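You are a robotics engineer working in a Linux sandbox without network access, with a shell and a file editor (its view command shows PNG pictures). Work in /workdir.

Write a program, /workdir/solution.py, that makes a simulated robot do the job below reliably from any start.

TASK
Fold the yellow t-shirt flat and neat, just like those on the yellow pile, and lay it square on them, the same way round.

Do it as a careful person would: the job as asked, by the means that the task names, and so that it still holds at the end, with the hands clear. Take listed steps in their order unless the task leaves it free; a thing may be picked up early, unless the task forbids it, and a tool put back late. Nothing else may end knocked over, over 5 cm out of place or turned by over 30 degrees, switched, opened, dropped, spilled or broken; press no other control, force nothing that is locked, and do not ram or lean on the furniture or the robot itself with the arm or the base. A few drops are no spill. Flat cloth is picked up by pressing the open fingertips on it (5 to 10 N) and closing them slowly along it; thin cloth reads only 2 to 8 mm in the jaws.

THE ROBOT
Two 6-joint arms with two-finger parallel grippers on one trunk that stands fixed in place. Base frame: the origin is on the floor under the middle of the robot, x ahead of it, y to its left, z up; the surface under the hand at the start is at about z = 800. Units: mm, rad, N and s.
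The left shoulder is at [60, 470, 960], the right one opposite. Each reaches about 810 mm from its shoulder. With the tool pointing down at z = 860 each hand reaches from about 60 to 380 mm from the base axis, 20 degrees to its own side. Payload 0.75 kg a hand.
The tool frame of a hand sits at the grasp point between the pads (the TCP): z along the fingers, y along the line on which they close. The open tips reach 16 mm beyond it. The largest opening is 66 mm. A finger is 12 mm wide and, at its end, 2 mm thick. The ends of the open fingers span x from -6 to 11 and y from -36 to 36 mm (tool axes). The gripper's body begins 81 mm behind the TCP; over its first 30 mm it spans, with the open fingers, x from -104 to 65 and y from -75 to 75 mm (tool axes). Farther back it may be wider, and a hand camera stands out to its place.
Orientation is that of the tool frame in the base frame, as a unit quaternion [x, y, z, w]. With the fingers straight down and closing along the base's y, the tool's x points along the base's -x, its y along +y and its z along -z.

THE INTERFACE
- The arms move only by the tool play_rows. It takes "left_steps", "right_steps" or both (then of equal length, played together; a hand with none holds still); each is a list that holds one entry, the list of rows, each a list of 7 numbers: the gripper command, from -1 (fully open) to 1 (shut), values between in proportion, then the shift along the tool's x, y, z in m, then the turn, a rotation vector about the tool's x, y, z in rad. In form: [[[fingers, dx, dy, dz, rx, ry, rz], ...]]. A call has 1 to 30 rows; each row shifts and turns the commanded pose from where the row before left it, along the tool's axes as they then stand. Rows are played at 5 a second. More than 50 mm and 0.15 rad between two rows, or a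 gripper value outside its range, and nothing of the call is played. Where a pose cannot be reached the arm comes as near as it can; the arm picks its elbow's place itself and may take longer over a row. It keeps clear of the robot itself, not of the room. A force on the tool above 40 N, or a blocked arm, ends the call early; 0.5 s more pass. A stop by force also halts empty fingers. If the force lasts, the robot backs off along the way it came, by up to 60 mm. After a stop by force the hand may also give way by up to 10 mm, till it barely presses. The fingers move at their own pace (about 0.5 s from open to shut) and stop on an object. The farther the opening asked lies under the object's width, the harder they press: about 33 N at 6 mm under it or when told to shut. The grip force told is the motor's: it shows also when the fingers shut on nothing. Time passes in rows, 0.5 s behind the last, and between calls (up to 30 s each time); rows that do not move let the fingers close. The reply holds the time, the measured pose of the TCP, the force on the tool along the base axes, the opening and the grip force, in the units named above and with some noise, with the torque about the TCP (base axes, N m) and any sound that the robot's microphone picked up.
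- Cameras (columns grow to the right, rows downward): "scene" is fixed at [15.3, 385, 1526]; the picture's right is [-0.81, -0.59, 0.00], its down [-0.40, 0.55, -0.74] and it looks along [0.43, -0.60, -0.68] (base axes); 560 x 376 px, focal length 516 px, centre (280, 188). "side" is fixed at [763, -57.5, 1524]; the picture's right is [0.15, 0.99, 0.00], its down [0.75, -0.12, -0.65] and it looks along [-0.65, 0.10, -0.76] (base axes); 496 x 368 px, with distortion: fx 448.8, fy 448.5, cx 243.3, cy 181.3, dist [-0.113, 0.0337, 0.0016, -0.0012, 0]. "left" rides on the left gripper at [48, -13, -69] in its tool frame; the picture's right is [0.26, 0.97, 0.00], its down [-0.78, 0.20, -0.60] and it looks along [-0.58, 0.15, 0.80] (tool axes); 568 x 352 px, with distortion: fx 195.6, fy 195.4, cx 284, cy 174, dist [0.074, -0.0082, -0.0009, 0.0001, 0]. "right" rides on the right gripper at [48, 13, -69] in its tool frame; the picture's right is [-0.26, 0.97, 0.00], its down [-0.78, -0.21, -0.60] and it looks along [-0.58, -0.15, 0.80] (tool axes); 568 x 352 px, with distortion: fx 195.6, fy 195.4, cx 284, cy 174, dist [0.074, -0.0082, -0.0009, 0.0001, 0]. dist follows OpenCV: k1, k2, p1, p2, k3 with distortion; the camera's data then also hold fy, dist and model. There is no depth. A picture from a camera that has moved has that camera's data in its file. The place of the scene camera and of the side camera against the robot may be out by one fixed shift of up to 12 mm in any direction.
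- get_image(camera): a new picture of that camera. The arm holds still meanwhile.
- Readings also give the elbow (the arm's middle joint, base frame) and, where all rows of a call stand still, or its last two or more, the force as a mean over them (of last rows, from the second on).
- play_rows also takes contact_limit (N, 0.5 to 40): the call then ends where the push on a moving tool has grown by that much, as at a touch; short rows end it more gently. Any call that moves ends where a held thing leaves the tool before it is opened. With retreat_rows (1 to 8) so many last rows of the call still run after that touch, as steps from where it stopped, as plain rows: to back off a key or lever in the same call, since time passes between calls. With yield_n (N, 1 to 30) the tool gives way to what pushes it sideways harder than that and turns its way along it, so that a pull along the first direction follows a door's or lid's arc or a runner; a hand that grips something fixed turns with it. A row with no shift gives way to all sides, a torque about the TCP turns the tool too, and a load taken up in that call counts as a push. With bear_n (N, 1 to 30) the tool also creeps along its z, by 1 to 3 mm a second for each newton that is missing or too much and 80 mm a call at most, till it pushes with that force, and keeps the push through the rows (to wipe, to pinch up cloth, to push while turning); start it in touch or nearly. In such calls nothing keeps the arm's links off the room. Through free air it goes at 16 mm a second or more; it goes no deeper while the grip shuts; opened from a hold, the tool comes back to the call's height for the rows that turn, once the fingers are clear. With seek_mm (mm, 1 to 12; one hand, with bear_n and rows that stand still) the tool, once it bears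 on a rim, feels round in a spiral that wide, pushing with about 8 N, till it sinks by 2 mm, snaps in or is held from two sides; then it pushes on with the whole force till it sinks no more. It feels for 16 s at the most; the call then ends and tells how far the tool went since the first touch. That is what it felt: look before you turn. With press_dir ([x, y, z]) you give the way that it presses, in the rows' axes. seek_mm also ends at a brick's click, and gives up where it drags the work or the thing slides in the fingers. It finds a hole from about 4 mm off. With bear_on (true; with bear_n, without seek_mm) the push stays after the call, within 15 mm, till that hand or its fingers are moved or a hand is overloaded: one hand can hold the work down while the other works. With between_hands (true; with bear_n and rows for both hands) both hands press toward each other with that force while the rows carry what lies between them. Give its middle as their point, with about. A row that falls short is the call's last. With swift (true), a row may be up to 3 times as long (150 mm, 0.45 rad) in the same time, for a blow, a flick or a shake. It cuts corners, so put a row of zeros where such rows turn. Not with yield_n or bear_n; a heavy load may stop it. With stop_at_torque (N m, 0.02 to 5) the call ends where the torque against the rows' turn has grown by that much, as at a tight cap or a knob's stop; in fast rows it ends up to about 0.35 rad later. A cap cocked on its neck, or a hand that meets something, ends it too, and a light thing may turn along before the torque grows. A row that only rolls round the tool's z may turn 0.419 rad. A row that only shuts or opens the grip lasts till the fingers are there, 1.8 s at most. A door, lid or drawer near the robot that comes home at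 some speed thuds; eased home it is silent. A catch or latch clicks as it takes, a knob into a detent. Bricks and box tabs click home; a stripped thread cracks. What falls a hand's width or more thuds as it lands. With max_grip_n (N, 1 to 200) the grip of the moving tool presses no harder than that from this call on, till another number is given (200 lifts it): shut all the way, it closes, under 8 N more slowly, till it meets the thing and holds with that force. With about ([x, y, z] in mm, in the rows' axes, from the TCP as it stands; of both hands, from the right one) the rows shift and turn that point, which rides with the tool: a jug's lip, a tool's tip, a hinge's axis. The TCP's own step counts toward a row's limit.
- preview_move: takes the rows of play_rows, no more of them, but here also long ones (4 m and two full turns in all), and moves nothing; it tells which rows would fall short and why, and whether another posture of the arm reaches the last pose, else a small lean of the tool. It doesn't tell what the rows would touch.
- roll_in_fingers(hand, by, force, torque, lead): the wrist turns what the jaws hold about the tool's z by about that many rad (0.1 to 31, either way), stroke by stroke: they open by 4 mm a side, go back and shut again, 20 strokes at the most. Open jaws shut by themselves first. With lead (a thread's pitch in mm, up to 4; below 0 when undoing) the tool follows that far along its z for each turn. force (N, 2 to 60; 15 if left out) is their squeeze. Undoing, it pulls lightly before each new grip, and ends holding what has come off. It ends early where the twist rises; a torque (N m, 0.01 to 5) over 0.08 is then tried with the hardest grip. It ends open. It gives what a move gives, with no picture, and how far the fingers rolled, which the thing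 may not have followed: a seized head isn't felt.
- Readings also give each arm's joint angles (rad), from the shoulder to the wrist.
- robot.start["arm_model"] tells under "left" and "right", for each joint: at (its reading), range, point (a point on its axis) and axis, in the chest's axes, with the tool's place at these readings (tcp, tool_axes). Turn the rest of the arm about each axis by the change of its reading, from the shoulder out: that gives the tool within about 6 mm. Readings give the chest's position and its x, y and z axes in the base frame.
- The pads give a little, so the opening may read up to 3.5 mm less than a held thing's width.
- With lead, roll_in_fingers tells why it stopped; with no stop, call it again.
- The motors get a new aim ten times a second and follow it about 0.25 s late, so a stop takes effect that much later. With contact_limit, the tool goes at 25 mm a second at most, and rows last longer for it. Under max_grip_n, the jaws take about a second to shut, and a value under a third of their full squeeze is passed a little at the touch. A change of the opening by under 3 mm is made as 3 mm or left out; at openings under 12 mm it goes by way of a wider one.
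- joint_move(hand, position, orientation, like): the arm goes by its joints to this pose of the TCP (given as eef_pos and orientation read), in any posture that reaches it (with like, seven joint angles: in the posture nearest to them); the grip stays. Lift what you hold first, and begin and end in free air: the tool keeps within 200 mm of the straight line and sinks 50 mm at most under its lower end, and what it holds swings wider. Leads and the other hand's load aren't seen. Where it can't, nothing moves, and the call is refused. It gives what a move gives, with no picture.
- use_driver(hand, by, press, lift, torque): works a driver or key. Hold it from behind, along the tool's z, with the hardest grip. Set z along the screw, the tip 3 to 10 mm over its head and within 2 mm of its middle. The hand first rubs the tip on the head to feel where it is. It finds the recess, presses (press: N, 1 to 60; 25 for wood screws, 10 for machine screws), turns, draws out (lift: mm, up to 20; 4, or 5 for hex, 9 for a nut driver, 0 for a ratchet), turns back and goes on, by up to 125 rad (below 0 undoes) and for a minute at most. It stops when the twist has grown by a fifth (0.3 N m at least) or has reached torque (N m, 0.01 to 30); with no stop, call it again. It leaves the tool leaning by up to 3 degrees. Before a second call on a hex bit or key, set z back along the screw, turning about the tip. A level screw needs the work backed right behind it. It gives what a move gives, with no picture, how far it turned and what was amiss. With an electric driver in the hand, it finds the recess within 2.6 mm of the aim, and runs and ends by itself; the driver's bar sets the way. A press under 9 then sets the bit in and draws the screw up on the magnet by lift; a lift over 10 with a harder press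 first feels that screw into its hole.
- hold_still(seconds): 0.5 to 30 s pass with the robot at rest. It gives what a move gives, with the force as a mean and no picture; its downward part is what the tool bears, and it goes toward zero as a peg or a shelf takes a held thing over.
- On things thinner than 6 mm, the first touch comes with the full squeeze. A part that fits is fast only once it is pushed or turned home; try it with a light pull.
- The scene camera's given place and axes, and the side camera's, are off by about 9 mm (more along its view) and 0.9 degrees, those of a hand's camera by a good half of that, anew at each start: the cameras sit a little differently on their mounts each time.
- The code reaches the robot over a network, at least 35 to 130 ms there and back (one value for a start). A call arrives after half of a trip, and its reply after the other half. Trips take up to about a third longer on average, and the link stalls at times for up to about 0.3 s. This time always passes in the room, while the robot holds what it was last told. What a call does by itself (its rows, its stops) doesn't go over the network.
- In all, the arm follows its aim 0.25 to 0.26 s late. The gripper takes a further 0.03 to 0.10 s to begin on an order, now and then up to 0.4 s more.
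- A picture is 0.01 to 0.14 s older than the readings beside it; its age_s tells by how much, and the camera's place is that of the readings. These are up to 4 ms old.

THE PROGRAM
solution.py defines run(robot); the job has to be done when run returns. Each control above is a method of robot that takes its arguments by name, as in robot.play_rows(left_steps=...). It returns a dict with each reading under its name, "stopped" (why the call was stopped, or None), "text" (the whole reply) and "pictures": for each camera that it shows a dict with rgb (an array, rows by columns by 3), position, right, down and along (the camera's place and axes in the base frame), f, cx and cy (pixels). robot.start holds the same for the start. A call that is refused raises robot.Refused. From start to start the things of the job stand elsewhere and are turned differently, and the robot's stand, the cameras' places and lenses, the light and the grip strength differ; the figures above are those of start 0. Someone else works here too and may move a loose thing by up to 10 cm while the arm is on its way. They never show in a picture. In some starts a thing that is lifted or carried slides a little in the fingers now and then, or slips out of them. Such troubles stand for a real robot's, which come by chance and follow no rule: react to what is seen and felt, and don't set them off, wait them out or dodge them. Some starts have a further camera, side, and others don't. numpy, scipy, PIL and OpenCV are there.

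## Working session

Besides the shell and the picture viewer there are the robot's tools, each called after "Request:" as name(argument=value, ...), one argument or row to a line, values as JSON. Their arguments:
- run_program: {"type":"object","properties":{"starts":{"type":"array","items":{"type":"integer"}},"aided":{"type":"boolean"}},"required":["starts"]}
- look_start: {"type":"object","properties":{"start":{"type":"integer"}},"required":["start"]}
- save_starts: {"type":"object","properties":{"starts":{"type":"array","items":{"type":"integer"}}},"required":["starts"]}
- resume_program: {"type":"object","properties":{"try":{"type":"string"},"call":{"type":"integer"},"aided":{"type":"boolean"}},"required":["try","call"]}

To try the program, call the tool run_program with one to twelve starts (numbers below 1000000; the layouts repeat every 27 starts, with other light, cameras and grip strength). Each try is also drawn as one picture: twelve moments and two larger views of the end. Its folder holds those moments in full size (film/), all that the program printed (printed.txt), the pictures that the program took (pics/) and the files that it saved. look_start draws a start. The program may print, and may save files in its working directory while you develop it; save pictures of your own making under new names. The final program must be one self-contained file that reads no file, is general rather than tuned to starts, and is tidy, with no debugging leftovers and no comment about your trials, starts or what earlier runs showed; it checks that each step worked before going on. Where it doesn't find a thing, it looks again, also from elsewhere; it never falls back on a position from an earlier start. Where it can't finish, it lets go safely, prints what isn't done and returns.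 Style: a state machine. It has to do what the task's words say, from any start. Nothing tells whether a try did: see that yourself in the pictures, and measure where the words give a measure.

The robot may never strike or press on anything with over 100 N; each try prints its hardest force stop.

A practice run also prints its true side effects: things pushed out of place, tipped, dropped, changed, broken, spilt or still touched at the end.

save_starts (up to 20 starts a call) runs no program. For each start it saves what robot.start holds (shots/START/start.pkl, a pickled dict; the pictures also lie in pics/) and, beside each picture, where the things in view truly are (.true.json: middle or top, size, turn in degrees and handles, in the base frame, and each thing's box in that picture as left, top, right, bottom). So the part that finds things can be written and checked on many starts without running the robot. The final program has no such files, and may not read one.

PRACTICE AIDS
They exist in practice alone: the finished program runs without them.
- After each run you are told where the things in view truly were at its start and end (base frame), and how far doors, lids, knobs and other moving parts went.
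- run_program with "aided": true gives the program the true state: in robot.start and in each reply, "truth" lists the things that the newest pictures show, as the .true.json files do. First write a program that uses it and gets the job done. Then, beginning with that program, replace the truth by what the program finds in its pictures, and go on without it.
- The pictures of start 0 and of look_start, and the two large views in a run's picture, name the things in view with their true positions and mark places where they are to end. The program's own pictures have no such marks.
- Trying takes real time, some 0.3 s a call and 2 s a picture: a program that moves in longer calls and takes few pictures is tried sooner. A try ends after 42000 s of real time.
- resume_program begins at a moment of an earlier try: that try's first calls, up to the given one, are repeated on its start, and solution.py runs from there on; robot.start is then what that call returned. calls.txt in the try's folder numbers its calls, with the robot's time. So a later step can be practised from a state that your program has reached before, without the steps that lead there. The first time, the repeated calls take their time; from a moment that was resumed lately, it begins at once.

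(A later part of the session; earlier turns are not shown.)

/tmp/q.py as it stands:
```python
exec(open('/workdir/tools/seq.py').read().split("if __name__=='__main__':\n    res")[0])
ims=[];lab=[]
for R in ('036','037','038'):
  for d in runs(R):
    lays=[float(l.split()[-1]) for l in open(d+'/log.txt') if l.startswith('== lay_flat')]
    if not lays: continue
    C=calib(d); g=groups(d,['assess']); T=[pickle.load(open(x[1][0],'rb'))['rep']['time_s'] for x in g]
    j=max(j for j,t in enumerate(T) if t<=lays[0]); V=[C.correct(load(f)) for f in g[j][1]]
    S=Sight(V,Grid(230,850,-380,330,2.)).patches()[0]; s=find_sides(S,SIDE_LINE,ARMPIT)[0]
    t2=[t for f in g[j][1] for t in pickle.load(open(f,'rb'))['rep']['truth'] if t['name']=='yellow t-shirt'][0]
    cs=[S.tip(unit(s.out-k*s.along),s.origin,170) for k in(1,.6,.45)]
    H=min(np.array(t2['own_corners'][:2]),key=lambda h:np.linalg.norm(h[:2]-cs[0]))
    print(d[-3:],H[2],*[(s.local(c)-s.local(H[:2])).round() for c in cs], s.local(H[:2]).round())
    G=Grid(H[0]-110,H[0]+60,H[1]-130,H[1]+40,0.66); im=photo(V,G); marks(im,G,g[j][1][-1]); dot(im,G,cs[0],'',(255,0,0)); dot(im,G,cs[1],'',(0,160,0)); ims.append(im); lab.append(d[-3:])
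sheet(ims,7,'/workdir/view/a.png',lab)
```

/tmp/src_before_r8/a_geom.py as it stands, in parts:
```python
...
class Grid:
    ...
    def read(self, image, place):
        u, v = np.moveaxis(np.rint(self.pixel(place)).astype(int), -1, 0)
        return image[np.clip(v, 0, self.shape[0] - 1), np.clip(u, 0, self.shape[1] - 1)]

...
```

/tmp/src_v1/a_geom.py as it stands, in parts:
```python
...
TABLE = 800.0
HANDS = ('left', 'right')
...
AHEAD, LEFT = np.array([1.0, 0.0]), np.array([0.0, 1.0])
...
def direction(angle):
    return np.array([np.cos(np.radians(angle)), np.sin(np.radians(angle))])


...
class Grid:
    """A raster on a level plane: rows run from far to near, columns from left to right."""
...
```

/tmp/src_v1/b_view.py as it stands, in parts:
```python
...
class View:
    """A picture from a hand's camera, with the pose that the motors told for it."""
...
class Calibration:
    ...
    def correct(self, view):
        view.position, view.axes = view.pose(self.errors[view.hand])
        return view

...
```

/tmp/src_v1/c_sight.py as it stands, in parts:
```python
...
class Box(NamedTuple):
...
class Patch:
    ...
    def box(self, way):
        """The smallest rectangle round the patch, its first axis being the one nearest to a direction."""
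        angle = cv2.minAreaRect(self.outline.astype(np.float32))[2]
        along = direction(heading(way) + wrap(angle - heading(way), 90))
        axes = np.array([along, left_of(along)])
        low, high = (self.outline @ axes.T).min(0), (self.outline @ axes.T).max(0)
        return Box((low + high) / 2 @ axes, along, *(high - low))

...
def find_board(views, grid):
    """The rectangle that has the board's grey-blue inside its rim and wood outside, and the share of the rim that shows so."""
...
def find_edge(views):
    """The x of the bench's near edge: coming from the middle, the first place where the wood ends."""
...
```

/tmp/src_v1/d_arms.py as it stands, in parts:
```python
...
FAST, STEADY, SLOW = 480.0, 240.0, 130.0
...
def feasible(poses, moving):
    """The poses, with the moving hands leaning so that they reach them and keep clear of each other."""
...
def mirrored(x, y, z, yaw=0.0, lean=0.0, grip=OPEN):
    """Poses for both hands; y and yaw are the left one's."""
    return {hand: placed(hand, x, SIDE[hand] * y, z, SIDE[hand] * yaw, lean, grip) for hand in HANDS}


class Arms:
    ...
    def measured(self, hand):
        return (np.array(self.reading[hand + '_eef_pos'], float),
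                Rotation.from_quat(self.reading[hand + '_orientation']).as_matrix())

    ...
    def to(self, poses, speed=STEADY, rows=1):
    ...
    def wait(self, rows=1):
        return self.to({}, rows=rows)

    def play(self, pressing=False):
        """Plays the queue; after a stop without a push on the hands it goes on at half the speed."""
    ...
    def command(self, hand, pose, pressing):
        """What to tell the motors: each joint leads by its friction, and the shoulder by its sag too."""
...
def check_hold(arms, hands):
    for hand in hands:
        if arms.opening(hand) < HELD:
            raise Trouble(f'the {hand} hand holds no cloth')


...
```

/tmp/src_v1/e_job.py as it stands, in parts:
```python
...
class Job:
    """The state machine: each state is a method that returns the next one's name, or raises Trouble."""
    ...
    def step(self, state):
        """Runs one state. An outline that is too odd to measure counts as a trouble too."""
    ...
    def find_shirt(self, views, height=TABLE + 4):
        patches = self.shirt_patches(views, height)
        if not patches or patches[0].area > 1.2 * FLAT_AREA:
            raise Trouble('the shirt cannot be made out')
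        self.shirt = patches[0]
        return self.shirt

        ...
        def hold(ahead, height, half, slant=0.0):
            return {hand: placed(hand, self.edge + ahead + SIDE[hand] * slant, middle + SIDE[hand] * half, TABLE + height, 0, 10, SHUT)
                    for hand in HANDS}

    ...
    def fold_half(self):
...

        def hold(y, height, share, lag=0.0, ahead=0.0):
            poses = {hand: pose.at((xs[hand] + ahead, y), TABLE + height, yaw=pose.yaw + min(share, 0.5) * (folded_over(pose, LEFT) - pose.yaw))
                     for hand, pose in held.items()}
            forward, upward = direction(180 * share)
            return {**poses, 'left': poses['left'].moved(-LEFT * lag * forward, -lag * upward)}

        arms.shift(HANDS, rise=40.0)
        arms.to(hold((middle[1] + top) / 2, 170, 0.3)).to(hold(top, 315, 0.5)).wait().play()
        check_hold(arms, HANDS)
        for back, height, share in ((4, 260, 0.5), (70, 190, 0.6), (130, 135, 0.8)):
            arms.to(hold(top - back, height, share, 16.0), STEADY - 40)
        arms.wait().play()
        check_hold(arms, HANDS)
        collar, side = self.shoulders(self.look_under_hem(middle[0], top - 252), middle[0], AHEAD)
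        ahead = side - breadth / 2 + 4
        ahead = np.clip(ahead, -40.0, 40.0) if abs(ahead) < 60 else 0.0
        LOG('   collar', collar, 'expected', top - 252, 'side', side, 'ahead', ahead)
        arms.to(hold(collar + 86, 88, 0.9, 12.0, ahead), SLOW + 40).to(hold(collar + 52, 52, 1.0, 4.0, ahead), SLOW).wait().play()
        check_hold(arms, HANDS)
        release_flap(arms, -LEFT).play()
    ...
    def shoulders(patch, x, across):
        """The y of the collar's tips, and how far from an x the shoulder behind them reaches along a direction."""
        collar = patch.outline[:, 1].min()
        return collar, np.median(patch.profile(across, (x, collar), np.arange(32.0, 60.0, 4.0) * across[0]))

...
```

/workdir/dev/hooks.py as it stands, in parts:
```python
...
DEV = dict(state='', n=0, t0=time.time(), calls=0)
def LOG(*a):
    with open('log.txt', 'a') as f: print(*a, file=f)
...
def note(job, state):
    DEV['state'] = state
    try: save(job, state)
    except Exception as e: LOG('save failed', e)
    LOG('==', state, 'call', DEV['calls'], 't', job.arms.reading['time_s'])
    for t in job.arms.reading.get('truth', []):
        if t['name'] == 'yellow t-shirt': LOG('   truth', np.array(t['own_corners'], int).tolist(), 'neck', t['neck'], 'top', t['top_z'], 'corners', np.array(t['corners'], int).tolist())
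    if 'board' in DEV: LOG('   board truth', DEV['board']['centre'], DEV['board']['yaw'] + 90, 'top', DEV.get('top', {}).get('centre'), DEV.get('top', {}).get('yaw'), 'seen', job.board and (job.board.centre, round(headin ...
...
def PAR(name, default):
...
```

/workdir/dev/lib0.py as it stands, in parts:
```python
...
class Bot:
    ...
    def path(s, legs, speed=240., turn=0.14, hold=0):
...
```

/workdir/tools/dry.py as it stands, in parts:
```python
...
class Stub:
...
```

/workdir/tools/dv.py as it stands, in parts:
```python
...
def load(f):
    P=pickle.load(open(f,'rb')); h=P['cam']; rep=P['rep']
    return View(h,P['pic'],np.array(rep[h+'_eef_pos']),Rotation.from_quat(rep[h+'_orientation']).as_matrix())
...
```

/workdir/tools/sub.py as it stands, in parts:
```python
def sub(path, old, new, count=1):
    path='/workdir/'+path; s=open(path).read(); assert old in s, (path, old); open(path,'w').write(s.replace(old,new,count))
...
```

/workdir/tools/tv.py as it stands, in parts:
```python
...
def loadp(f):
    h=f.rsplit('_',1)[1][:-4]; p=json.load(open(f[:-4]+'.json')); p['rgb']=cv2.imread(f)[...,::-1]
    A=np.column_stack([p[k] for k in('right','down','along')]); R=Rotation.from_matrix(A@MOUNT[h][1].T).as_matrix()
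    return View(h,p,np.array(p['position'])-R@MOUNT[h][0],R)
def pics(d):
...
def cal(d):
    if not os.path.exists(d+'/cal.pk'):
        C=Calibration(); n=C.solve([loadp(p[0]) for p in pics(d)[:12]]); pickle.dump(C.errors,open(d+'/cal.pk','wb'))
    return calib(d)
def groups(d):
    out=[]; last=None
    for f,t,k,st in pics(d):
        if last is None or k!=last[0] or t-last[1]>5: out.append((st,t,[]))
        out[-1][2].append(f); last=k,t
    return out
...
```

View /workdir/view/a.png

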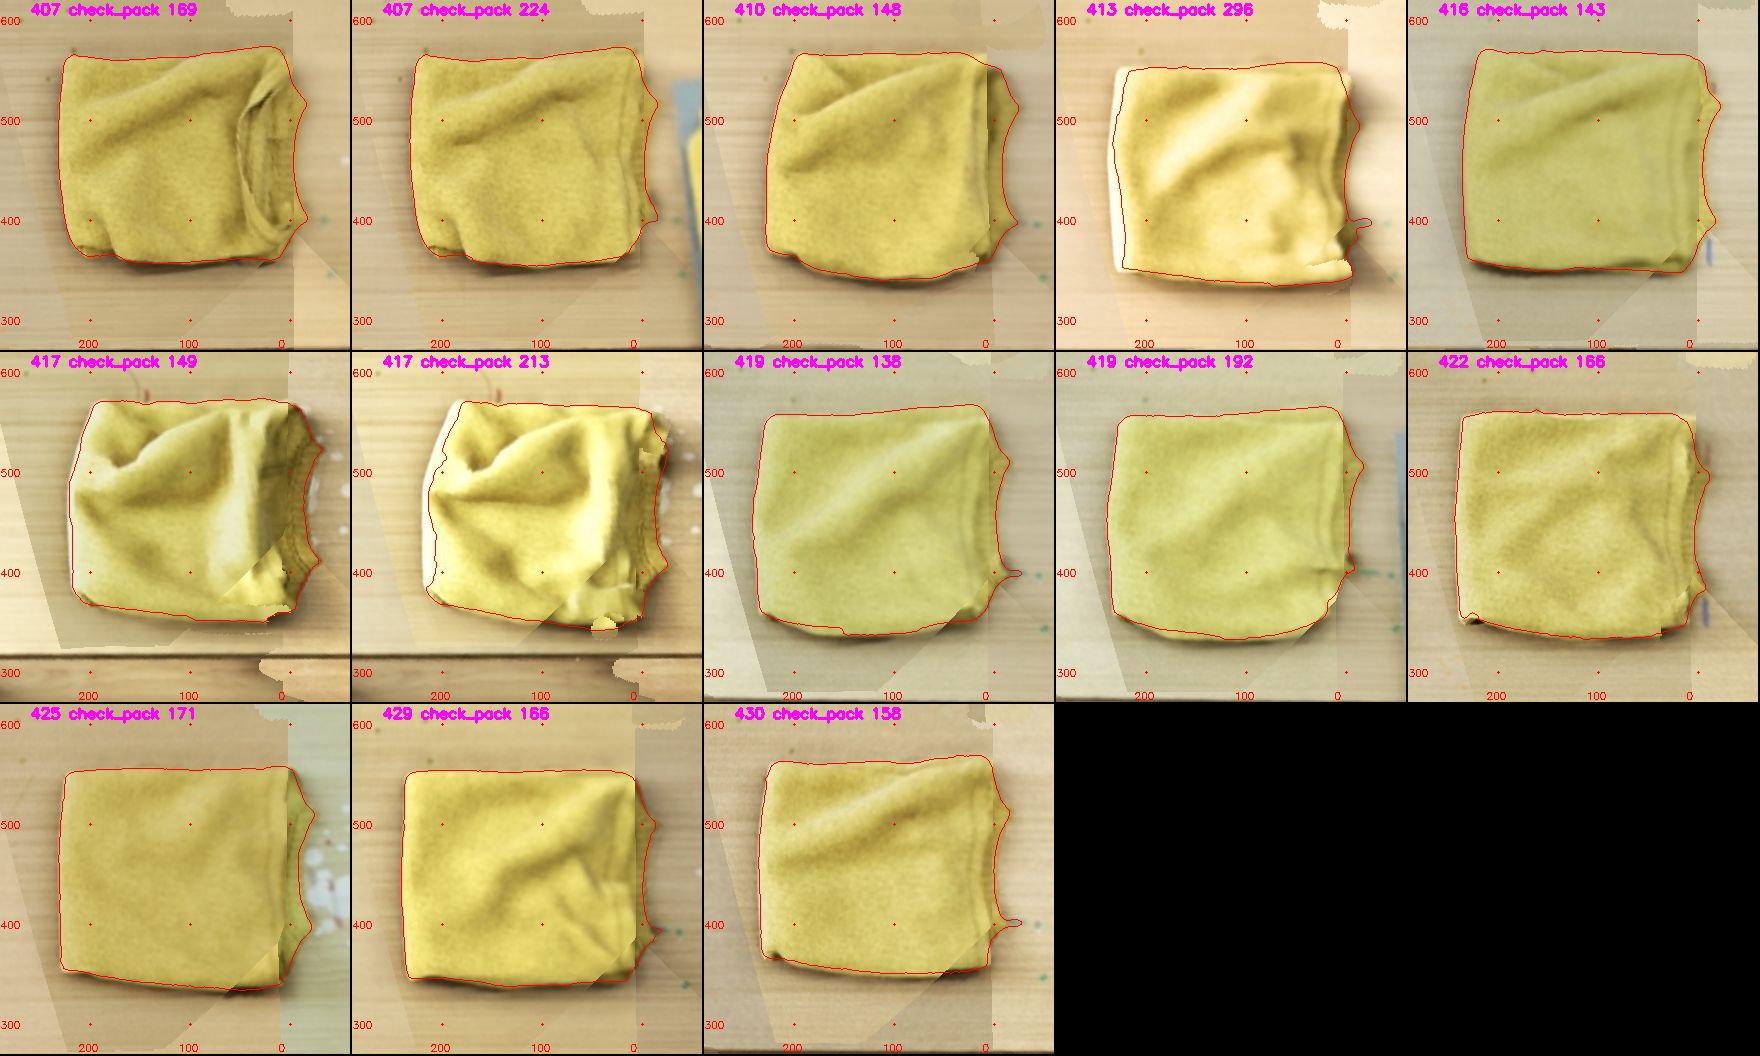

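```bash
cd /workdir; export OMP_NUM_THREADS=1; for d in runs/040_start*; do echo $d $(awk '/^== /{s=$2} /^   truth/{for(i=1;i<=NF;i++) if($i=="top") printf "%s:%d ", s, $(i+1)}' $d/log.txt | tr ' ' '\n' | grep -E 'fold_near|fold_half|fetch_pile|put_back' | tr '\n' ' '); done; python3 tools/tv.py 041 all check_strip 1.0 "(290,600,-300,290)"; python3 -c "
import json,glob
f=sorted(glob.glob('runs/040_start217/v*inspect*'))[-1]
import pickle
print([t for t in pickle.load(open(f,'rb'))['rep']['truth'] if 'shirt' in t['name']])"
```

```text
runs/040_start216 fold_near:833 fold_half:835 fetch_pile:853 put_back:890
runs/040_start217 fold_near:826 fold_half:828 fetch_pile:852 put_back:898
runs/040_start219 fold_near:831 fold_half:831
runs/040_start220 fold_near:826 fold_half:827 fetch_pile:840 put_back:896
runs/040_start223 fold_near:834 fold_half:829 fetch_pile:848 put_back:892
runs/040_start226
runs/040_start229 fold_near:824 fold_half:829 fetch_pile:848 put_back:893
runs/040_start234 fold_near:827 fold_half:844 fetch_pile:843 put_back:894
runs/040_start238 fold_near:828 fold_half:837 fetch_pile:851 put_back:892
runs/040_start241 fold_near:831 fold_half:829 fetch_pile:843 put_back:887
[{'name': 'yellow t-shirt', 'centre': [386.0, -190.0, 866.0], 'corners': [[285.0, -94.0, 854.0], [305.0, -297.0, 864.0], [513.0, -282.0, 865.0], [499.0, -76.0, 853.0]], 'top_z': 898.0, 'own_corners': [[494.0, -103.0, 864.0], [511.0, -219.0, 865.0], [416.0, -138.0, 865.0], [404.0, -223.0, 866.0]], 'lies_open': 0.28, 'neck': [493.0, -201.0, 856.0]}, {'name': 'folded yellow t-shirt', 'centre': [402.0, -188.0, 840.0], 'size': [215.0, 244.0, 21.0], 'yaw': -88.0, 'tilt': 0, 'foot_top_z': [830.0, 850.0]}, {'name': 'folded yellow t-shirt', 'centre': [401.0, -196.0, 819.0], 'size': [215.0, 244.0, 21.0],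 'yaw': -90.0, 'tilt': 0, 'foot_top_z': [807.0, 831.0]}, {'name': 'shirt board', 'centre': [401.0, -195.0, 804.0], 'size': [270.0, 310.0, 9.0], 'yaw': -89.0, 'tilt': 0, 'foot_top_z': [800.0, 809.0]}]
```

View /workdir/view/a.png

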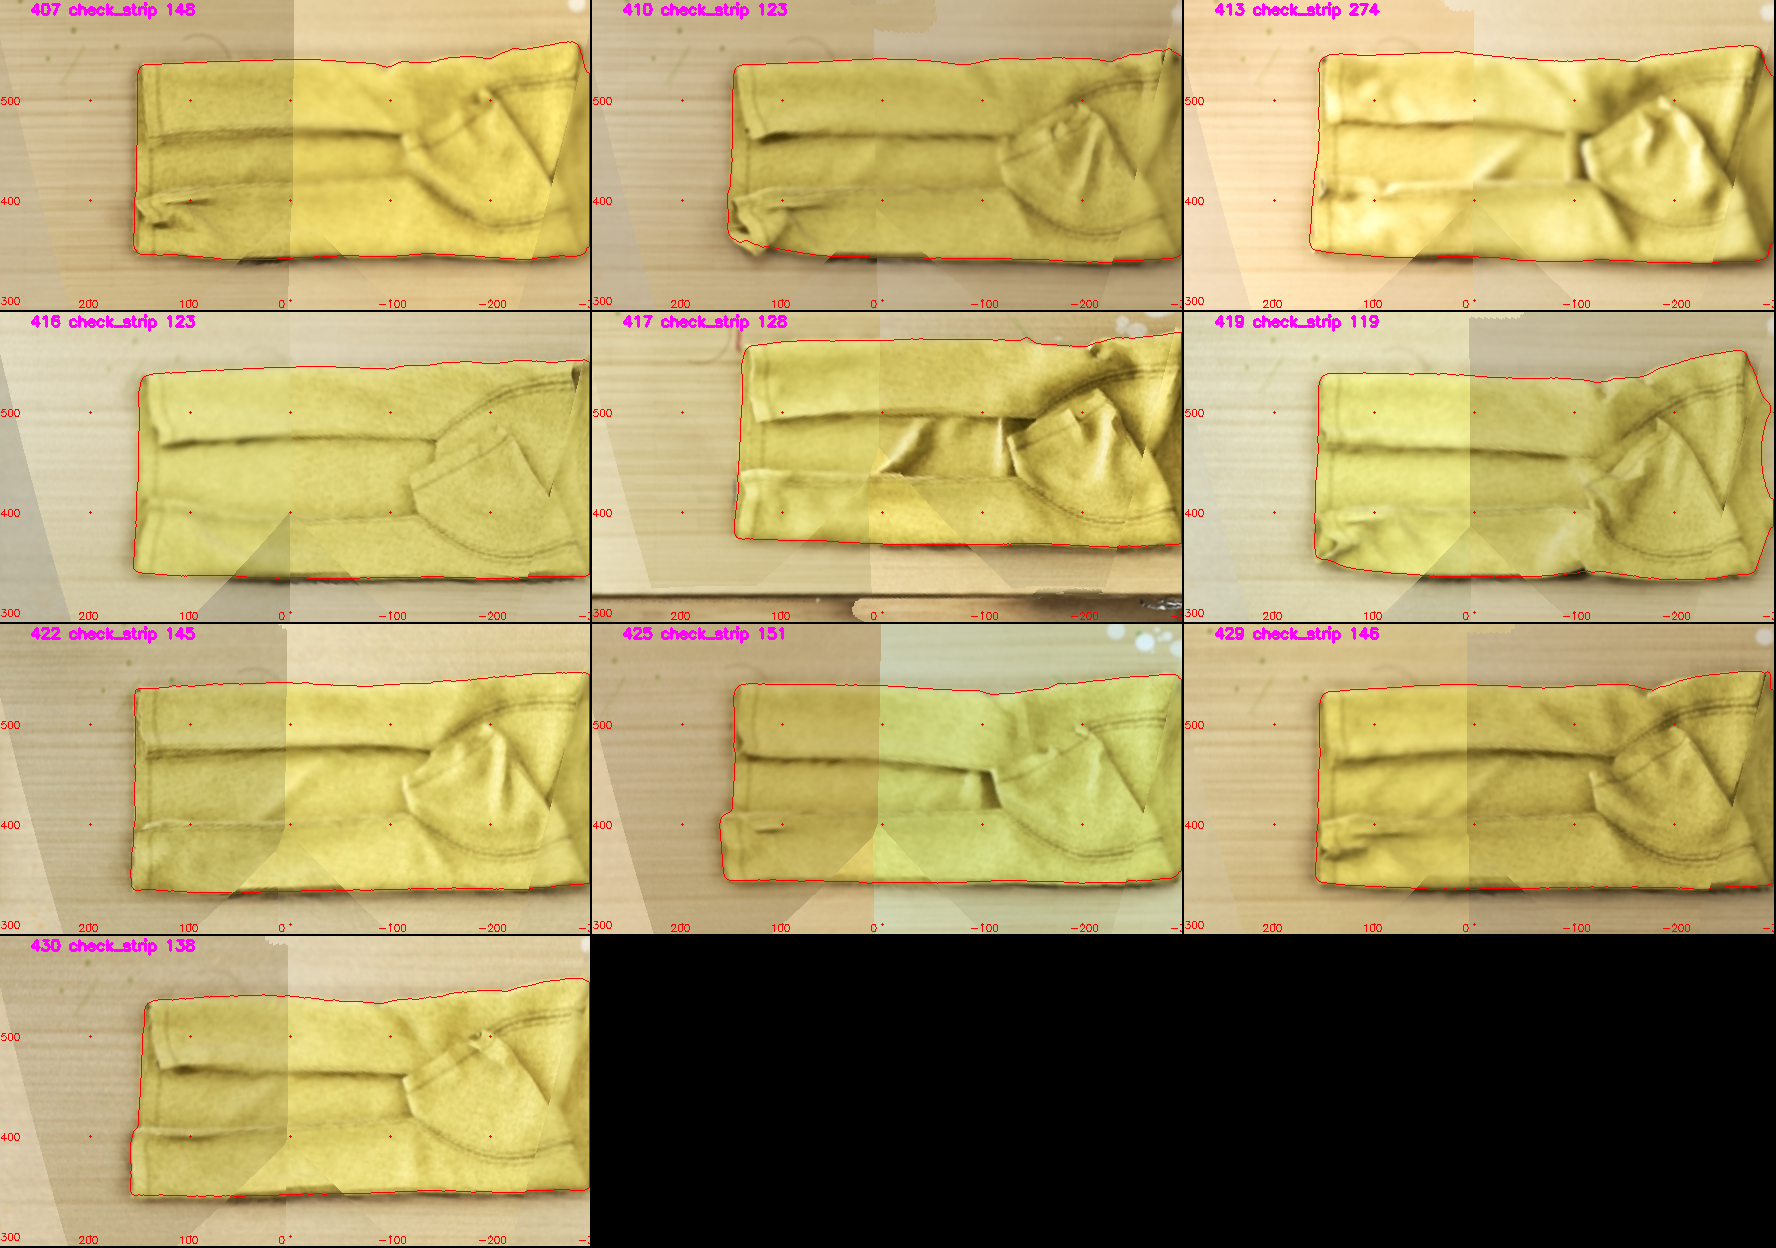

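```bash
cd /workdir; export OMP_NUM_THREADS=1; for s in 216 229 217 241; do echo "--- $s"; awk '/^== fold_half/{p=1} /^== check_pack/{p=0} p' runs/040_start$s/log.txt | grep -v '^  #' | cut -c1-150 | tail -16; done; cat tools/hf.py; python3 tools/seq.py 040 all check_pack 1.0 "(270,620,-60,290)"
```

```text
--- 216
   board truth [476.0, -585.0, 804.0] 14.0 top [475.0, -578.0, 840.0] -75.0 seen (array([ 484., -580.]), 15)
      l [518, 160, 847, 0, 0, -6] err=[ 2.7 -0.7  5.3] F=[ 0.  -1.1  1. ] open=45.0
      r [378, 161, 852, 40, 32, 27] err=[2.5 3.8 1.3] F=[-0.1  0.4  0.3] open=45.0   
      l [516, 162, 794, 0, 0, -6] err=[ 4.  -1.5  9.9] F=[ 0.6  1.2 14.7] open=45.5
      r [376, 159, 799, 40, 32, 27] err=[4.1 5.6 8.4] F=[-0.6 -0.7  4.3] open=45.0   
      l [517, 145, 795, 0, 0, -12] err=[ 6.1 -2.7 10.1] F=[ 1.9 -0.1 14.5] open=2.8
      r [386, 144, 794, 40, 32, 27] err=[ 3.1 12.2 13. ] F=[ 1.6  6.3 10.4] open=4.2   
      l [518, 223, 1115, 0, 7, -16] err=[-0.3 -0.7  1.3] F=[-6.3  2.8 -4.7] open=2.5
      r [384, 223, 1115, 0, 48, 61] err=[3.5 1.2 0.8] F=[-2.3 -6.6 -0.7] open=1.5   
      l [518, 106, 926, 0, 0, -12] err=[ 2.2 -1.5  2.4] F=[-5.5  4.6 -1.3] open=2.5
      r [384, 93, 935, 0, 32, 27] err=[ 2.6  2.4 -0. ] F=[ 2.7  6.1 -0.2] open=1.5   
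   collar -33.23308533478382 expected -29.233085334783823 side 110.0 ahead 7.0
      l [525, 23, 852, 0, 6, -18] err=[ 1.9  0.6 -2.5] F=[-5.3  5.  -0.3] open=2.5
      r [391, 19, 852, 0, 32, 27] err=[ 1.3  4.  -1.8] F=[ 2.8  3.6 -1.9] open=1.5   
      l [525, -7, 940, 0, 13, -25] err=[ 0.8 -0.7  5.1] F=[ 6.6 -5.8  0.8] open=29.5
      r [391, -11, 940, 0, 32, 27] err=[ 2.6  1.6 -1.7] F=[-0.7 -0.9 -1.8] open=29.5   
--- 229
   board truth [467.0, -686.0, 804.0] -1.0 top [468.0, -679.0, 840.0] -90.0 seen (array([ 464., -686.]), -2)
      l [520, 152, 847, 1, 0, -6] err=[ 0.2 -2.6  5.5] F=[ 0.8 -0.8  1.8] open=44.8
      r [358, 162, 851, 41, 27, 23] err=[-0.9 -0.3  2.5] F=[0.3 0.8 1.6] open=44.8   
      l [518, 154, 794, 1, 0, -6] err=[ 0.2 -2.4  5.5] F=[ 0.8 -0.5  1.7] open=44.8
      r [357, 159, 798, 41, 27, 23] err=[1.6 1.9 7.4] F=[0.3 0.6 4.3] open=44.8   
      l [516, 139, 787, 1, 0, -12] err=[ 4.7 -2.9 12.2] F=[ 1.3  1.3 13.5] open=4.0
      r [366, 145, 793, 41, 27, 23] err=[-0.8  9.5 12.3] F=[ 2.9  7.8 10.2] open=4.8   
      l [520, 232, 1115, 0, 5, -15] err=[1.4 0.8 3.8] F=[-5.7  1.1 -4.2] open=3.6
      r [364, 232, 1115, 0, 44, 62] err=[-0.7  0.6 -1.3] F=[-1.4 -6.1 -1.6] open=2.4   
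      l [520, 115, 926, 0, 0, -12] err=[-0.8 -2.6  4.9] F=[-4.4  3.8 -0.6] open=3.6
      r [364, 102, 935, 0, 27, 23] err=[-0.8  1.8 -1.3] F=[2.5 5.7 0.5] open=2.4   
   collar -0.059036928086015905 expected -20.059036928086016 side 128.0 ahead 21.0
      l [541, 56, 852, 0, 5, -16] err=[-0.3 -1.8  4. ] F=[0.5 0.2 1.8] open=3.6
      r [385, 52, 852, 0, 27, 23] err=[-1.1  0.2 -1.4] F=[ 1.5  4.6 -1.7] open=2.4   
      l [541, 26, 940, 0, 12, -23] err=[ 0.5 -1.3  5.1] F=[-1.  0. -1.] open=29.6
      r [385, 22, 940, 0, 27, 23] err=[-0.9  0.9 -2.1] F=[ 0.   0.1 -1.2] open=30.4   
--- 217
   board truth [480.0, -482.0, 804.0] 6.0 top [480.0, -475.0, 840.0] -83.0 seen (array([ 490., -478.]), 6)
      l [522, 156, 847, 0, 0, -6] err=[-1.9 -2.1  2.3] F=[ 1.2 -0.1  1.2] open=45.0
      r [370, 160, 851, 40, 28, 23] err=[-1.7  5.   7.1] F=[0.4 2.1 1.1] open=44.5   
      l [520, 158, 794, 0, 0, -6] err=[ 1.7 -2.9  6.1] F=[-1.5  1.1  9.9] open=45.0
      r [369, 157, 798, 40, 28, 23] err=[-0.4  4.6 11.2] F=[0.7 0.4 3.4] open=44.7   
      l [520, 142, 792, 0, 0, -12] err=[ 5.4 -2.2  8.4] F=[ 0.8  1.2 10.2] open=5.5
      r [378, 142, 792, 40, 28, 23] err=[-0.3  9.9 17.3] F=[ 1.7  7.9 10.4] open=2.1   
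      l [522, 226, 1115, 0, 7, -16] err=[ 0.7 -1.5  3.6] F=[-5.   1.4 -3.8] open=3.4
      r [376, 226, 1115, 0, 45, 61] err=[-0.4 -0.6  4.6] F=[-2.  -6.8 -0.9] open=2.1   
      l [522, 109, 926, 0, 0, -12] err=[ 2.6 -1.7  3.6] F=[-5.2  3.7 -0.3] open=3.4
      r [376, 96, 935, 0, 28, 23] err=[1.4 1.  6. ] F=[3.  5.9 1.2] open=2.1   
   collar -23.535515220174943 expected -25.535515220174943 side 116.0 ahead 15.0
      l [537, 32, 852, 0, 6, -17] err=[ 5.1 -2.3  2.9] F=[ 1.3 -0.7  0.8] open=3.4
      r [391, 28, 852, 0, 28, 23] err=[1.7 2.3 5. ] F=[ 2.5  4.7 -1.6] open=2.1   
      l [537, 2, 940, 0, 13, -24] err=[ 2.5 -1.8  6.9] F=[ 5.9 -4.5  1.5] open=30.4
      r [391, -2, 940, 0, 28, 23] err=[-1.1 -0.1  4.2] F=[ 0.   0.1 -1. ] open=29.9   
--- 241
   board truth [521.0, -580.0, 804.0] -6.0 top [522.0, -574.0, 840.0] -94.0 seen (array([ 516., -584.]), -6)
      l [514, 152, 847, 0, 0, -6] err=[-0.6 -0.4  3.6] F=[ 0.9 -0.5  0.8] open=45.0
      r [359, 165, 852, 40, 32, 27] err=[ 1.9 -0.5  0.8] F=[-0.8 -1.4  0.9] open=45.0   
      l [512, 154, 794, 0, 0, -6] err=[-0.2 -0.1  7.2] F=[-1.2  0.3  9.3] open=45.4
      r [358, 163, 799, 40, 32, 27] err=[ 3.2  3.  12.8] F=[-0.2  0.4  5.7] open=45.4   
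      l [512, 138, 792, 0, 0, -12] err=[ 3.7 -0.5 10.2] F=[-0.2  2.5 13.5] open=3.2
      r [369, 150, 799, 40, 32, 27] err=[ 0.5  7.9 12.2] F=[2.7 7.5 9.9] open=2.9   
      l [514, 231, 1115, 0, 5, -15] err=[-1.6 -0.3  3.4] F=[-5.5  1.9 -4.8] open=2.9
      r [366, 231, 1115, 0, 47, 62] err=[ 1.  -0.4  0.8] F=[ 0.  -3.2 -0.4] open=2.9   
      l [514, 114, 926, 0, 0, -12] err=[-0.8  0.4  4. ] F=[-5.1  4.3  0.4] open=2.9
      r [366, 101, 935, 0, 32, 27] err=[-1.8  0.6  0.3] F=[ 3.1  6.3 -0.4] open=2.9   
   collar -18.86738397853003 expected -20.86738397853003 side 124.0 ahead 20.0
      l [534, 37, 852, 0, 5, -16] err=[-0.  -0.6  4.5] F=[-5.6  4.5 -0.4] open=2.9
      r [386, 33, 852, 0, 32, 27] err=[-1.1  1.1 -0.1] F=[ 2.2  3.9 -1.4] open=2.9   
      l [534, 7, 940, 0, 13, -24] err=[-1.7  0.7 -0. ] F=[ 0.2  0.2 -1.4] open=29.9
      r [386, 3, 940, 0, 32, 27] err=[-0.5 -1.4 -3.6] F=[ 0.2  0.3 -1.7] open=29.9   
"""hf.py RUNS: strip before and pack after the half fold"""
exec(open('/workdir/tools/st.py').read().split("if __name__")[0])
ims=[];lab=[]
for R in sys.argv[1].split(','):
  for d in runs(R):
    F=last_views(d,'check_pack'); F0=last_views(d,'check_strip')
    if not F or not F0: continue
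    C=calib(d); row=[]
    for FF,box,h in ((F0,(290,590,-350,190),807),(F,(290,590,-60,270),815)):
        V=[C.correct(load(f)) for f in FF]; G=Grid(*box,1.4); im=photo(V,G,h); ticks(im,G); marks(im,G,FF[-1]); row.append(im)
    ims.append(np.hstack(row)); lab.append(d.split('/')[-1].replace('start',''))
sheet(ims,3,'/workdir/view/a.png',lab)
```

View /workdir/view/a.png

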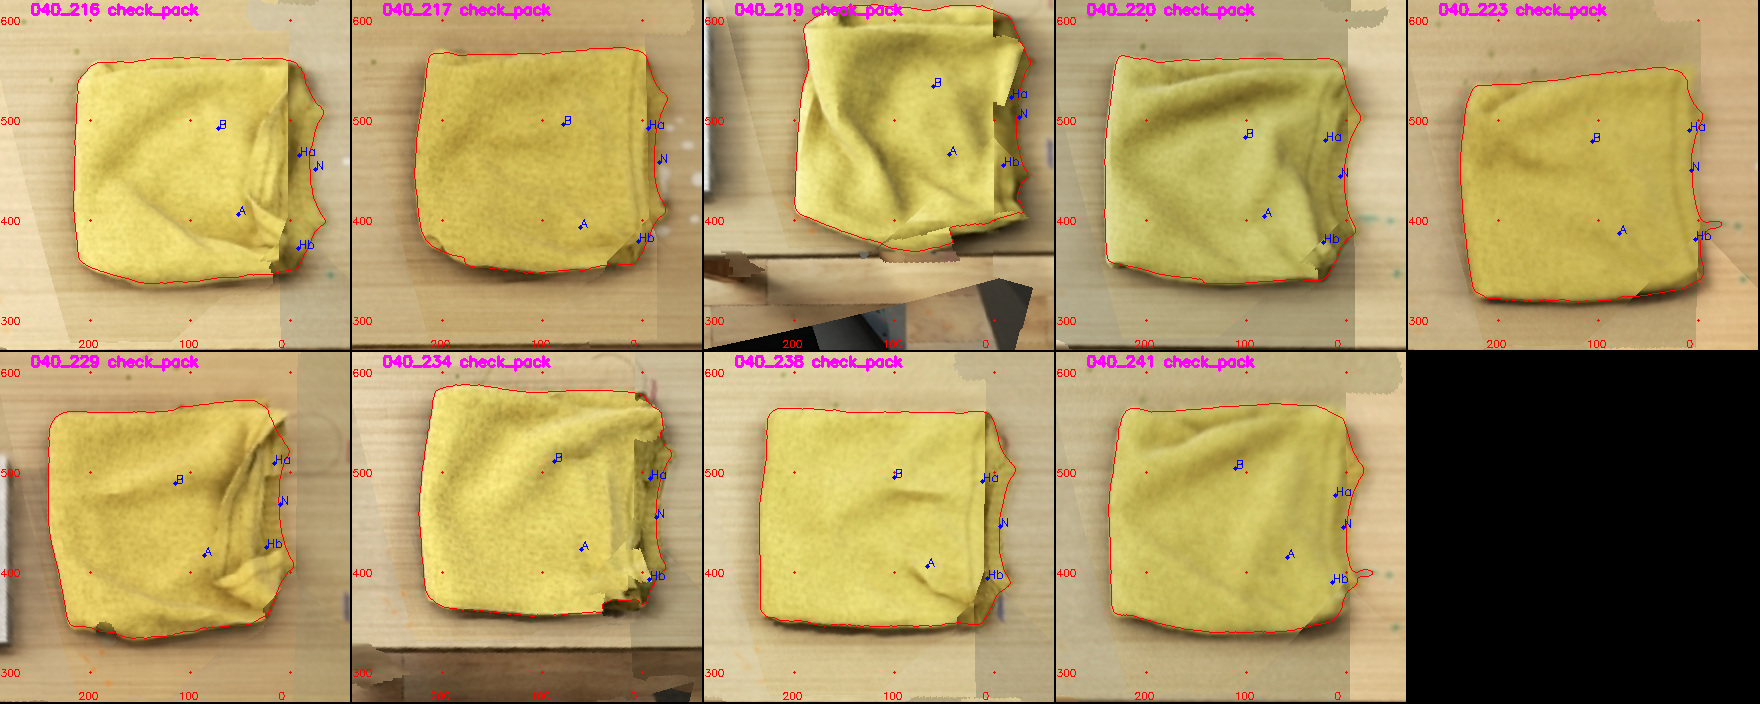

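```bash
cd /workdir; export OMP_NUM_THREADS=1; cat dev/r10.py tools/q.py; sed -n 60,100p runs/041_start419/calls.txt | tr '\n' ';'; python3 - <<'EOF'
import sys; sys.argv=['x']; __name__='y'
exec(open('/workdir/tools/tv.py').read())
d='/workdir/runs/041_start419'
for g in groups(d): print(g[0],g[1],[os.path.basename(f) for f in g[2]])
C=cal(d); V=[C.correct(loadp(p[0])) for p in pics(d)[:12]]; print(find_edge(V[:8]),find_board(V,Grid(250,850,-900,-250,2.)))
EOF
grep -h 'collar .* ahead' runs/040_*/log.txt runs/038_*/log.txt
```

```text
def run(robot):
    job = Job(robot)
    aided = 'truth' in robot.start
    state = restore(job) or 'calibrate'
    while state != 'done':
        t = job.arms.reading['time_s']
        DEV['peek'] = aided and state in ('stack',)
        if aided and (t > 270 and state in ('pick_up', 'lay_flat', 'cross', 'clear_pile') or job.troubles > 4 or t > 430):
            print('dev stop'); break
        last, state = state, job.step(state)
    note(job, state)
import sys,json,time,glob,os
for f in glob.glob('/workdir/dev/queue/*'): os.remove(f)
for i,a in enumerate(sys.argv[1:]): json.dump(eval('dict(%s)'%a),open('/workdir/dev/queue/%02d.json'%i,'w'))
60 98.3 s play_rows;61 99.8 s play_rows;62 102.2 s play_rows;63 102.3 s get_image;64 102.3 s get_image;65 104.7 s play_rows;66 104.7 s get_image;67 104.8 s get_image;68 107.2 s play_rows;69 108.6 s play_rows;70 110.6 s play_rows;71 112.3 s play_rows;72 115.0 s play_rows;73 116.5 s play_rows;74 118.7 s play_rows;75 118.8 s get_image;76 118.8 s get_image;77 121.2 s play_rows;78 121.2 s get_image;79 121.3 s get_image;80 123.7 s play_rows;81 124.9 s play_rows;82 127.5 s play_rows;83 130.3 s play_rows;84 133.1 s play_rows;85 133.1 s get_image;86 133.2 s get_image;87 135.2 s play_rows;88 136.7 s play_rows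;89 138.5 s play_rows;90 138.5 s get_image;91 138.6 s get_image;92 141.0 s play_rows;93 141.0 s get_image;94 141.1 s get_image;95 145.1 s play_rows;96 145.1 s get_image;97 150.3 s play_rows;98 156.2 s play_rows;99 158.6 s play_rows;100 158.6 s get_image;calibrate 1.4 ['002_left.png', '003_right.png', '005_left.png', '006_right.png', '009_left.png', '010_right.png', '012_left.png', '013_right.png', '016_left.png', '017_right.png', '019_left.png', '020_right.png']
pick_up 23.1 ['023_right.png', '025_right.png', '028_right.png']
take_tail 41.8 ['036_left.png', '038_left.png']
assess 60.7 ['050_left.png', '051_right.png']
assess 81.5 ['064_left.png', '065_right.png']
assess 102.3 ['078_left.png', '079_right.png', '082_left.png', '083_right.png']
check_strip 118.8 ['093_left.png', '094_right.png', '096_left.png', '097_right.png']
fold_half 133.1 ['105_left.png', '106_right.png']
check_pack 138.5 ['111_left.png', '112_right.png', '114_left.png', '115_right.png']
fetch_pile 145.1 ['117_right.png']
fetch_pile 158.6 ['123_right.png']
fetch_pile 168.3 ['128_right.png', '130_right.png', '132_right.png', '134_right.png']
recover 188.1 ['143_right.png', '145_left.png', '146_right.png']
check_pack 192.4 ['148_left.png', '149_right.png', '151_left.png', '152_right.png']
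fetch_pile 198.8 ['155_right.png', '157_right.png', '159_right.png', '161_right.png']
inspect 236.6 ['178_right.png', '180_right.png', '182_right.png']
put_back 244.5 ['184_right.png']
put_back 256.8 ['189_right.png']
272.0 (Box(centre=array([ 484., -578.]), along=array([1. , 0.1]), length=310.0, width=270.0), 0.8332712054252625)
   collar -33.23308533478382 expected -29.233085334783823 side 110.0 ahead 7.0
   collar -23.535515220174943 expected -25.535515220174943 side 116.0 ahead 15.0
   collar -34.46230756129364 expected -46.46230756129364 side 120.00000000000006 ahead 11.000000000000057
   collar -19.653423783144717 expected -19.653423783144717 side 120.00000000000006 ahead 13.000000000000057
   collar -14.360517842099057 expected -16.360517842099057 side 112.0 ahead 8.0
   collar -0.059036928086015905 expected -20.059036928086016 side 128.0 ahead 21.0
   collar -27.63561679169993 expected -37.63561679169993 side 104.0 ahead -2.0
   collar -16.541496317243286 expected -22.541496317243286 side 114.00000000000006 ahead 12.000000000000057
   collar -18.86738397853003 expected -20.86738397853003 side 124.0 ahead 20.0
   collar -37.037844522135515 expected -45.037844522135515 side 130.0 ahead 22.0
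   collar -27.082484224808127 expected -37.08248422480813 side 129.99999999999994 ahead 22.999999999999943
   collar -15.877642319488018 expected -15.877642319488018 side 120.0 ahead 12.0
   collar -20.54136222500756 expected -16.54136222500756 side 118.0 ahead 13.0
   collar -10.675107011349724 expected -20.675107011349724 side 124.0 ahead 20.0
   collar -18.476940413146735 expected -20.476940413146735 side 115.99999999999994 ahead 6.999999999999943
```

```bash
cd /workdir; export OMP_NUM_THREADS=1; cat > dev/r11.py <<'EOF'
import json, glob
def restore_tidy(job, d, names, edge, board):
    MOUNT={'left':(np.array([48,-13,-69.]),np.array([0.256,-0.776,-0.577,0.967,0.205,0.152,0,-0.597,0.802]).reshape(3,3)),
           'right':(np.array([48,13,-69.]),np.array([-0.256,-0.776,-0.577,0.967,-0.205,-0.152,0,-0.597,0.802]).reshape(3,3))}
    def loadp(f):
        h=f.rsplit('_',1)[1][:-4]; p=json.load(open(f[:-4]+'.json')); p['rgb']=cv2.imread(f)[...,::-1]
        A=np.column_stack([p[k] for k in('right','down','along')]); R=Rotation.from_matrix(A@MOUNT[h][1].T).as_matrix()
        return View(h,p,np.array(p['position'])-R@MOUNT[h][0],R)
    arms=job.arms; arms.calibration.errors=pickle.load(open(d+'/cal.pk','rb')); job.edge=edge; job.board=board
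    arms.goal=feasible(mirrored(edge-10,135,1165,0,3),HANDS); arms.to(mirrored(edge+110,200,1115,-90,5),FAST).wait(2)
    for row in arms.queue: aim={h:arms.command(h,row[h],False) for h in HANDS}
    arms.queue=[]; arms.aim=aim; arms.reached=arms.goal
    LOG('aim - measured',[aim[h][0]-arms.measured(h)[0] for h in HANDS])
    job.box=job.find_shirt([arms.calibration.correct(loadp(f'{d}/pics/{n}.png')) for n in names],TABLE+7).box(-LEFT)
    DEV['side']='side' in arms.robot.start['pictures']
def run(robot):
    job = Job(robot)
    state = 'fold_half'
    restore_tidy(job, '/workdir/runs/041_start419', ['093_left','094_right','096_left','097_right'], 272.0, Box(np.array([484.,-578]),direction(7.5),310.,270.))
    while state != 'done' and state != PAR('until', 'fetch_pile') and state not in ('assess', 'put_back', 'clear_pile'):
        state = job.step(state)
    note(job, state)
EOF
python3 - <<'EOF'
exec(open('tools/sub.py').read())
sub('src/e_job.py',"""        arms.to(hold((middle[1] + top) / 2, 170, 0.3)).to(hold(top, 315, 0.5)).wait().play()
        check_hold(arms, HANDS)
        for back, height, share in ((4, 260, 0.5), (70, 190, 0.6), (130, 135, 0.8)):
            arms.to(hold(top - back, height, share, 16.0), STEADY - 40)
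""","""        arms.to(hold((middle[1] + top) / 2, 170, 0.3, PAR('up', 0.0))).to(hold(top, 315, 0.5, PAR('up', 0.0))).wait().play()
        check_hold(arms, HANDS)
        LOG('   flare', self.shoulders(self.shirt, middle[0], AHEAD)[1] - breadth / 2 + 4, 'breadth', breadth, 'middle', middle)
        for back, height, share in ((4, 260, 0.5), (70, 190, 0.6), (130, 135, 0.8)):
            arms.to(hold(top - back, height, share, PAR('down', 16.0), PAR('ff', 0.0)), STEADY - 40)
""")
EOF
tools/build.sh r11; python3 tools/q.py "up=10,down=14,ff=12"; cat > /tmp/d.py <<'EOF'
J=g['Job'](Stub()); g['Sight']=_S; g['restore_tidy'](J,'/workdir/runs/041_start419',['093_left','094_right','096_left','097_right'],272.,g['Box'](np.array([484.,-578]),g['direction'](7.5),310.,270.)); print(J.box,J.arms.aim)
EOF
python3 tools/dry.py /tmp/d.py; ls dev/queue
```

```text
built
Box(centre=array([437. , -68.8]), along=array([ 0.1, -1. ]), length=np.float64(465.38663423116776), width=np.float64(224.89011056197813)) {'left': (array([ 380.2,  210.1, 1125.4]), array([[-0.,  1.,  0.],
       [ 1.,  0., -0.],
       [-0.,  0., -1.]])), 'right': (array([ 381.2, -190.9, 1129.7]), array([[ 0. , -1. ,  0.1],
       [-1. , -0. ,  0.1],
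       [-0.1, -0.1, -1. ]]))}
00.json
```

Request:
resume_program(
  try="runs/041_start419",
  call=79,
  aided=true,
)

```text
start 419: the program ran to its end; ended at 141 s after 15 calls; force stops 0; side effects: none; picture: runs/042_start419/film.png
truly, at the start (base frame, mm): yellow t-shirt middle [519.0, -148.0, 832.0], its own corners (two of the hem, then the upper outer ends) [[493.0, -93.0, 801.0], [545.0, -139.0, 801.0], [520.0, -255.0, 804.0], [486.0, -180.0, 801.0]], the middle of its top edge [488.0, -166.0, 859.0], 18% lying open; unstapled canvas middle [420.0, 500.0, 810.0], turned 90.0 degrees
truly, at the end (base frame, mm): yellow t-shirt middle [437.0, 125.0, 811.0], its own corners (two of the hem, then the upper outer ends) [[384.0, 26.0, 811.0], [476.0, 18.0, 805.0], [399.0, 67.0, 808.0], [476.0, 108.0, 812.0]], the middle of its top edge [439.0, -1.0, 802.0], 29% lying open; unstapled canvas middle [420.0, 500.0, 810.0], turned 90.0 degrees
truly, parts that move: staple gun lever turns from 0 (shut) to 22 (open) degrees: -0 at the start, -0 to -0 on the way, -0 at the end; hair dryer switch turns from -12 (shut) to 12 (open) degrees: -12 at the start, -12 to -12 on the way, -12 at the end
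PAR {'up': 10, 'down': 14, 'ff': 12}
121 s: fold_half
136 fold_half | 136 s: check_pack
141 check_pack |
```

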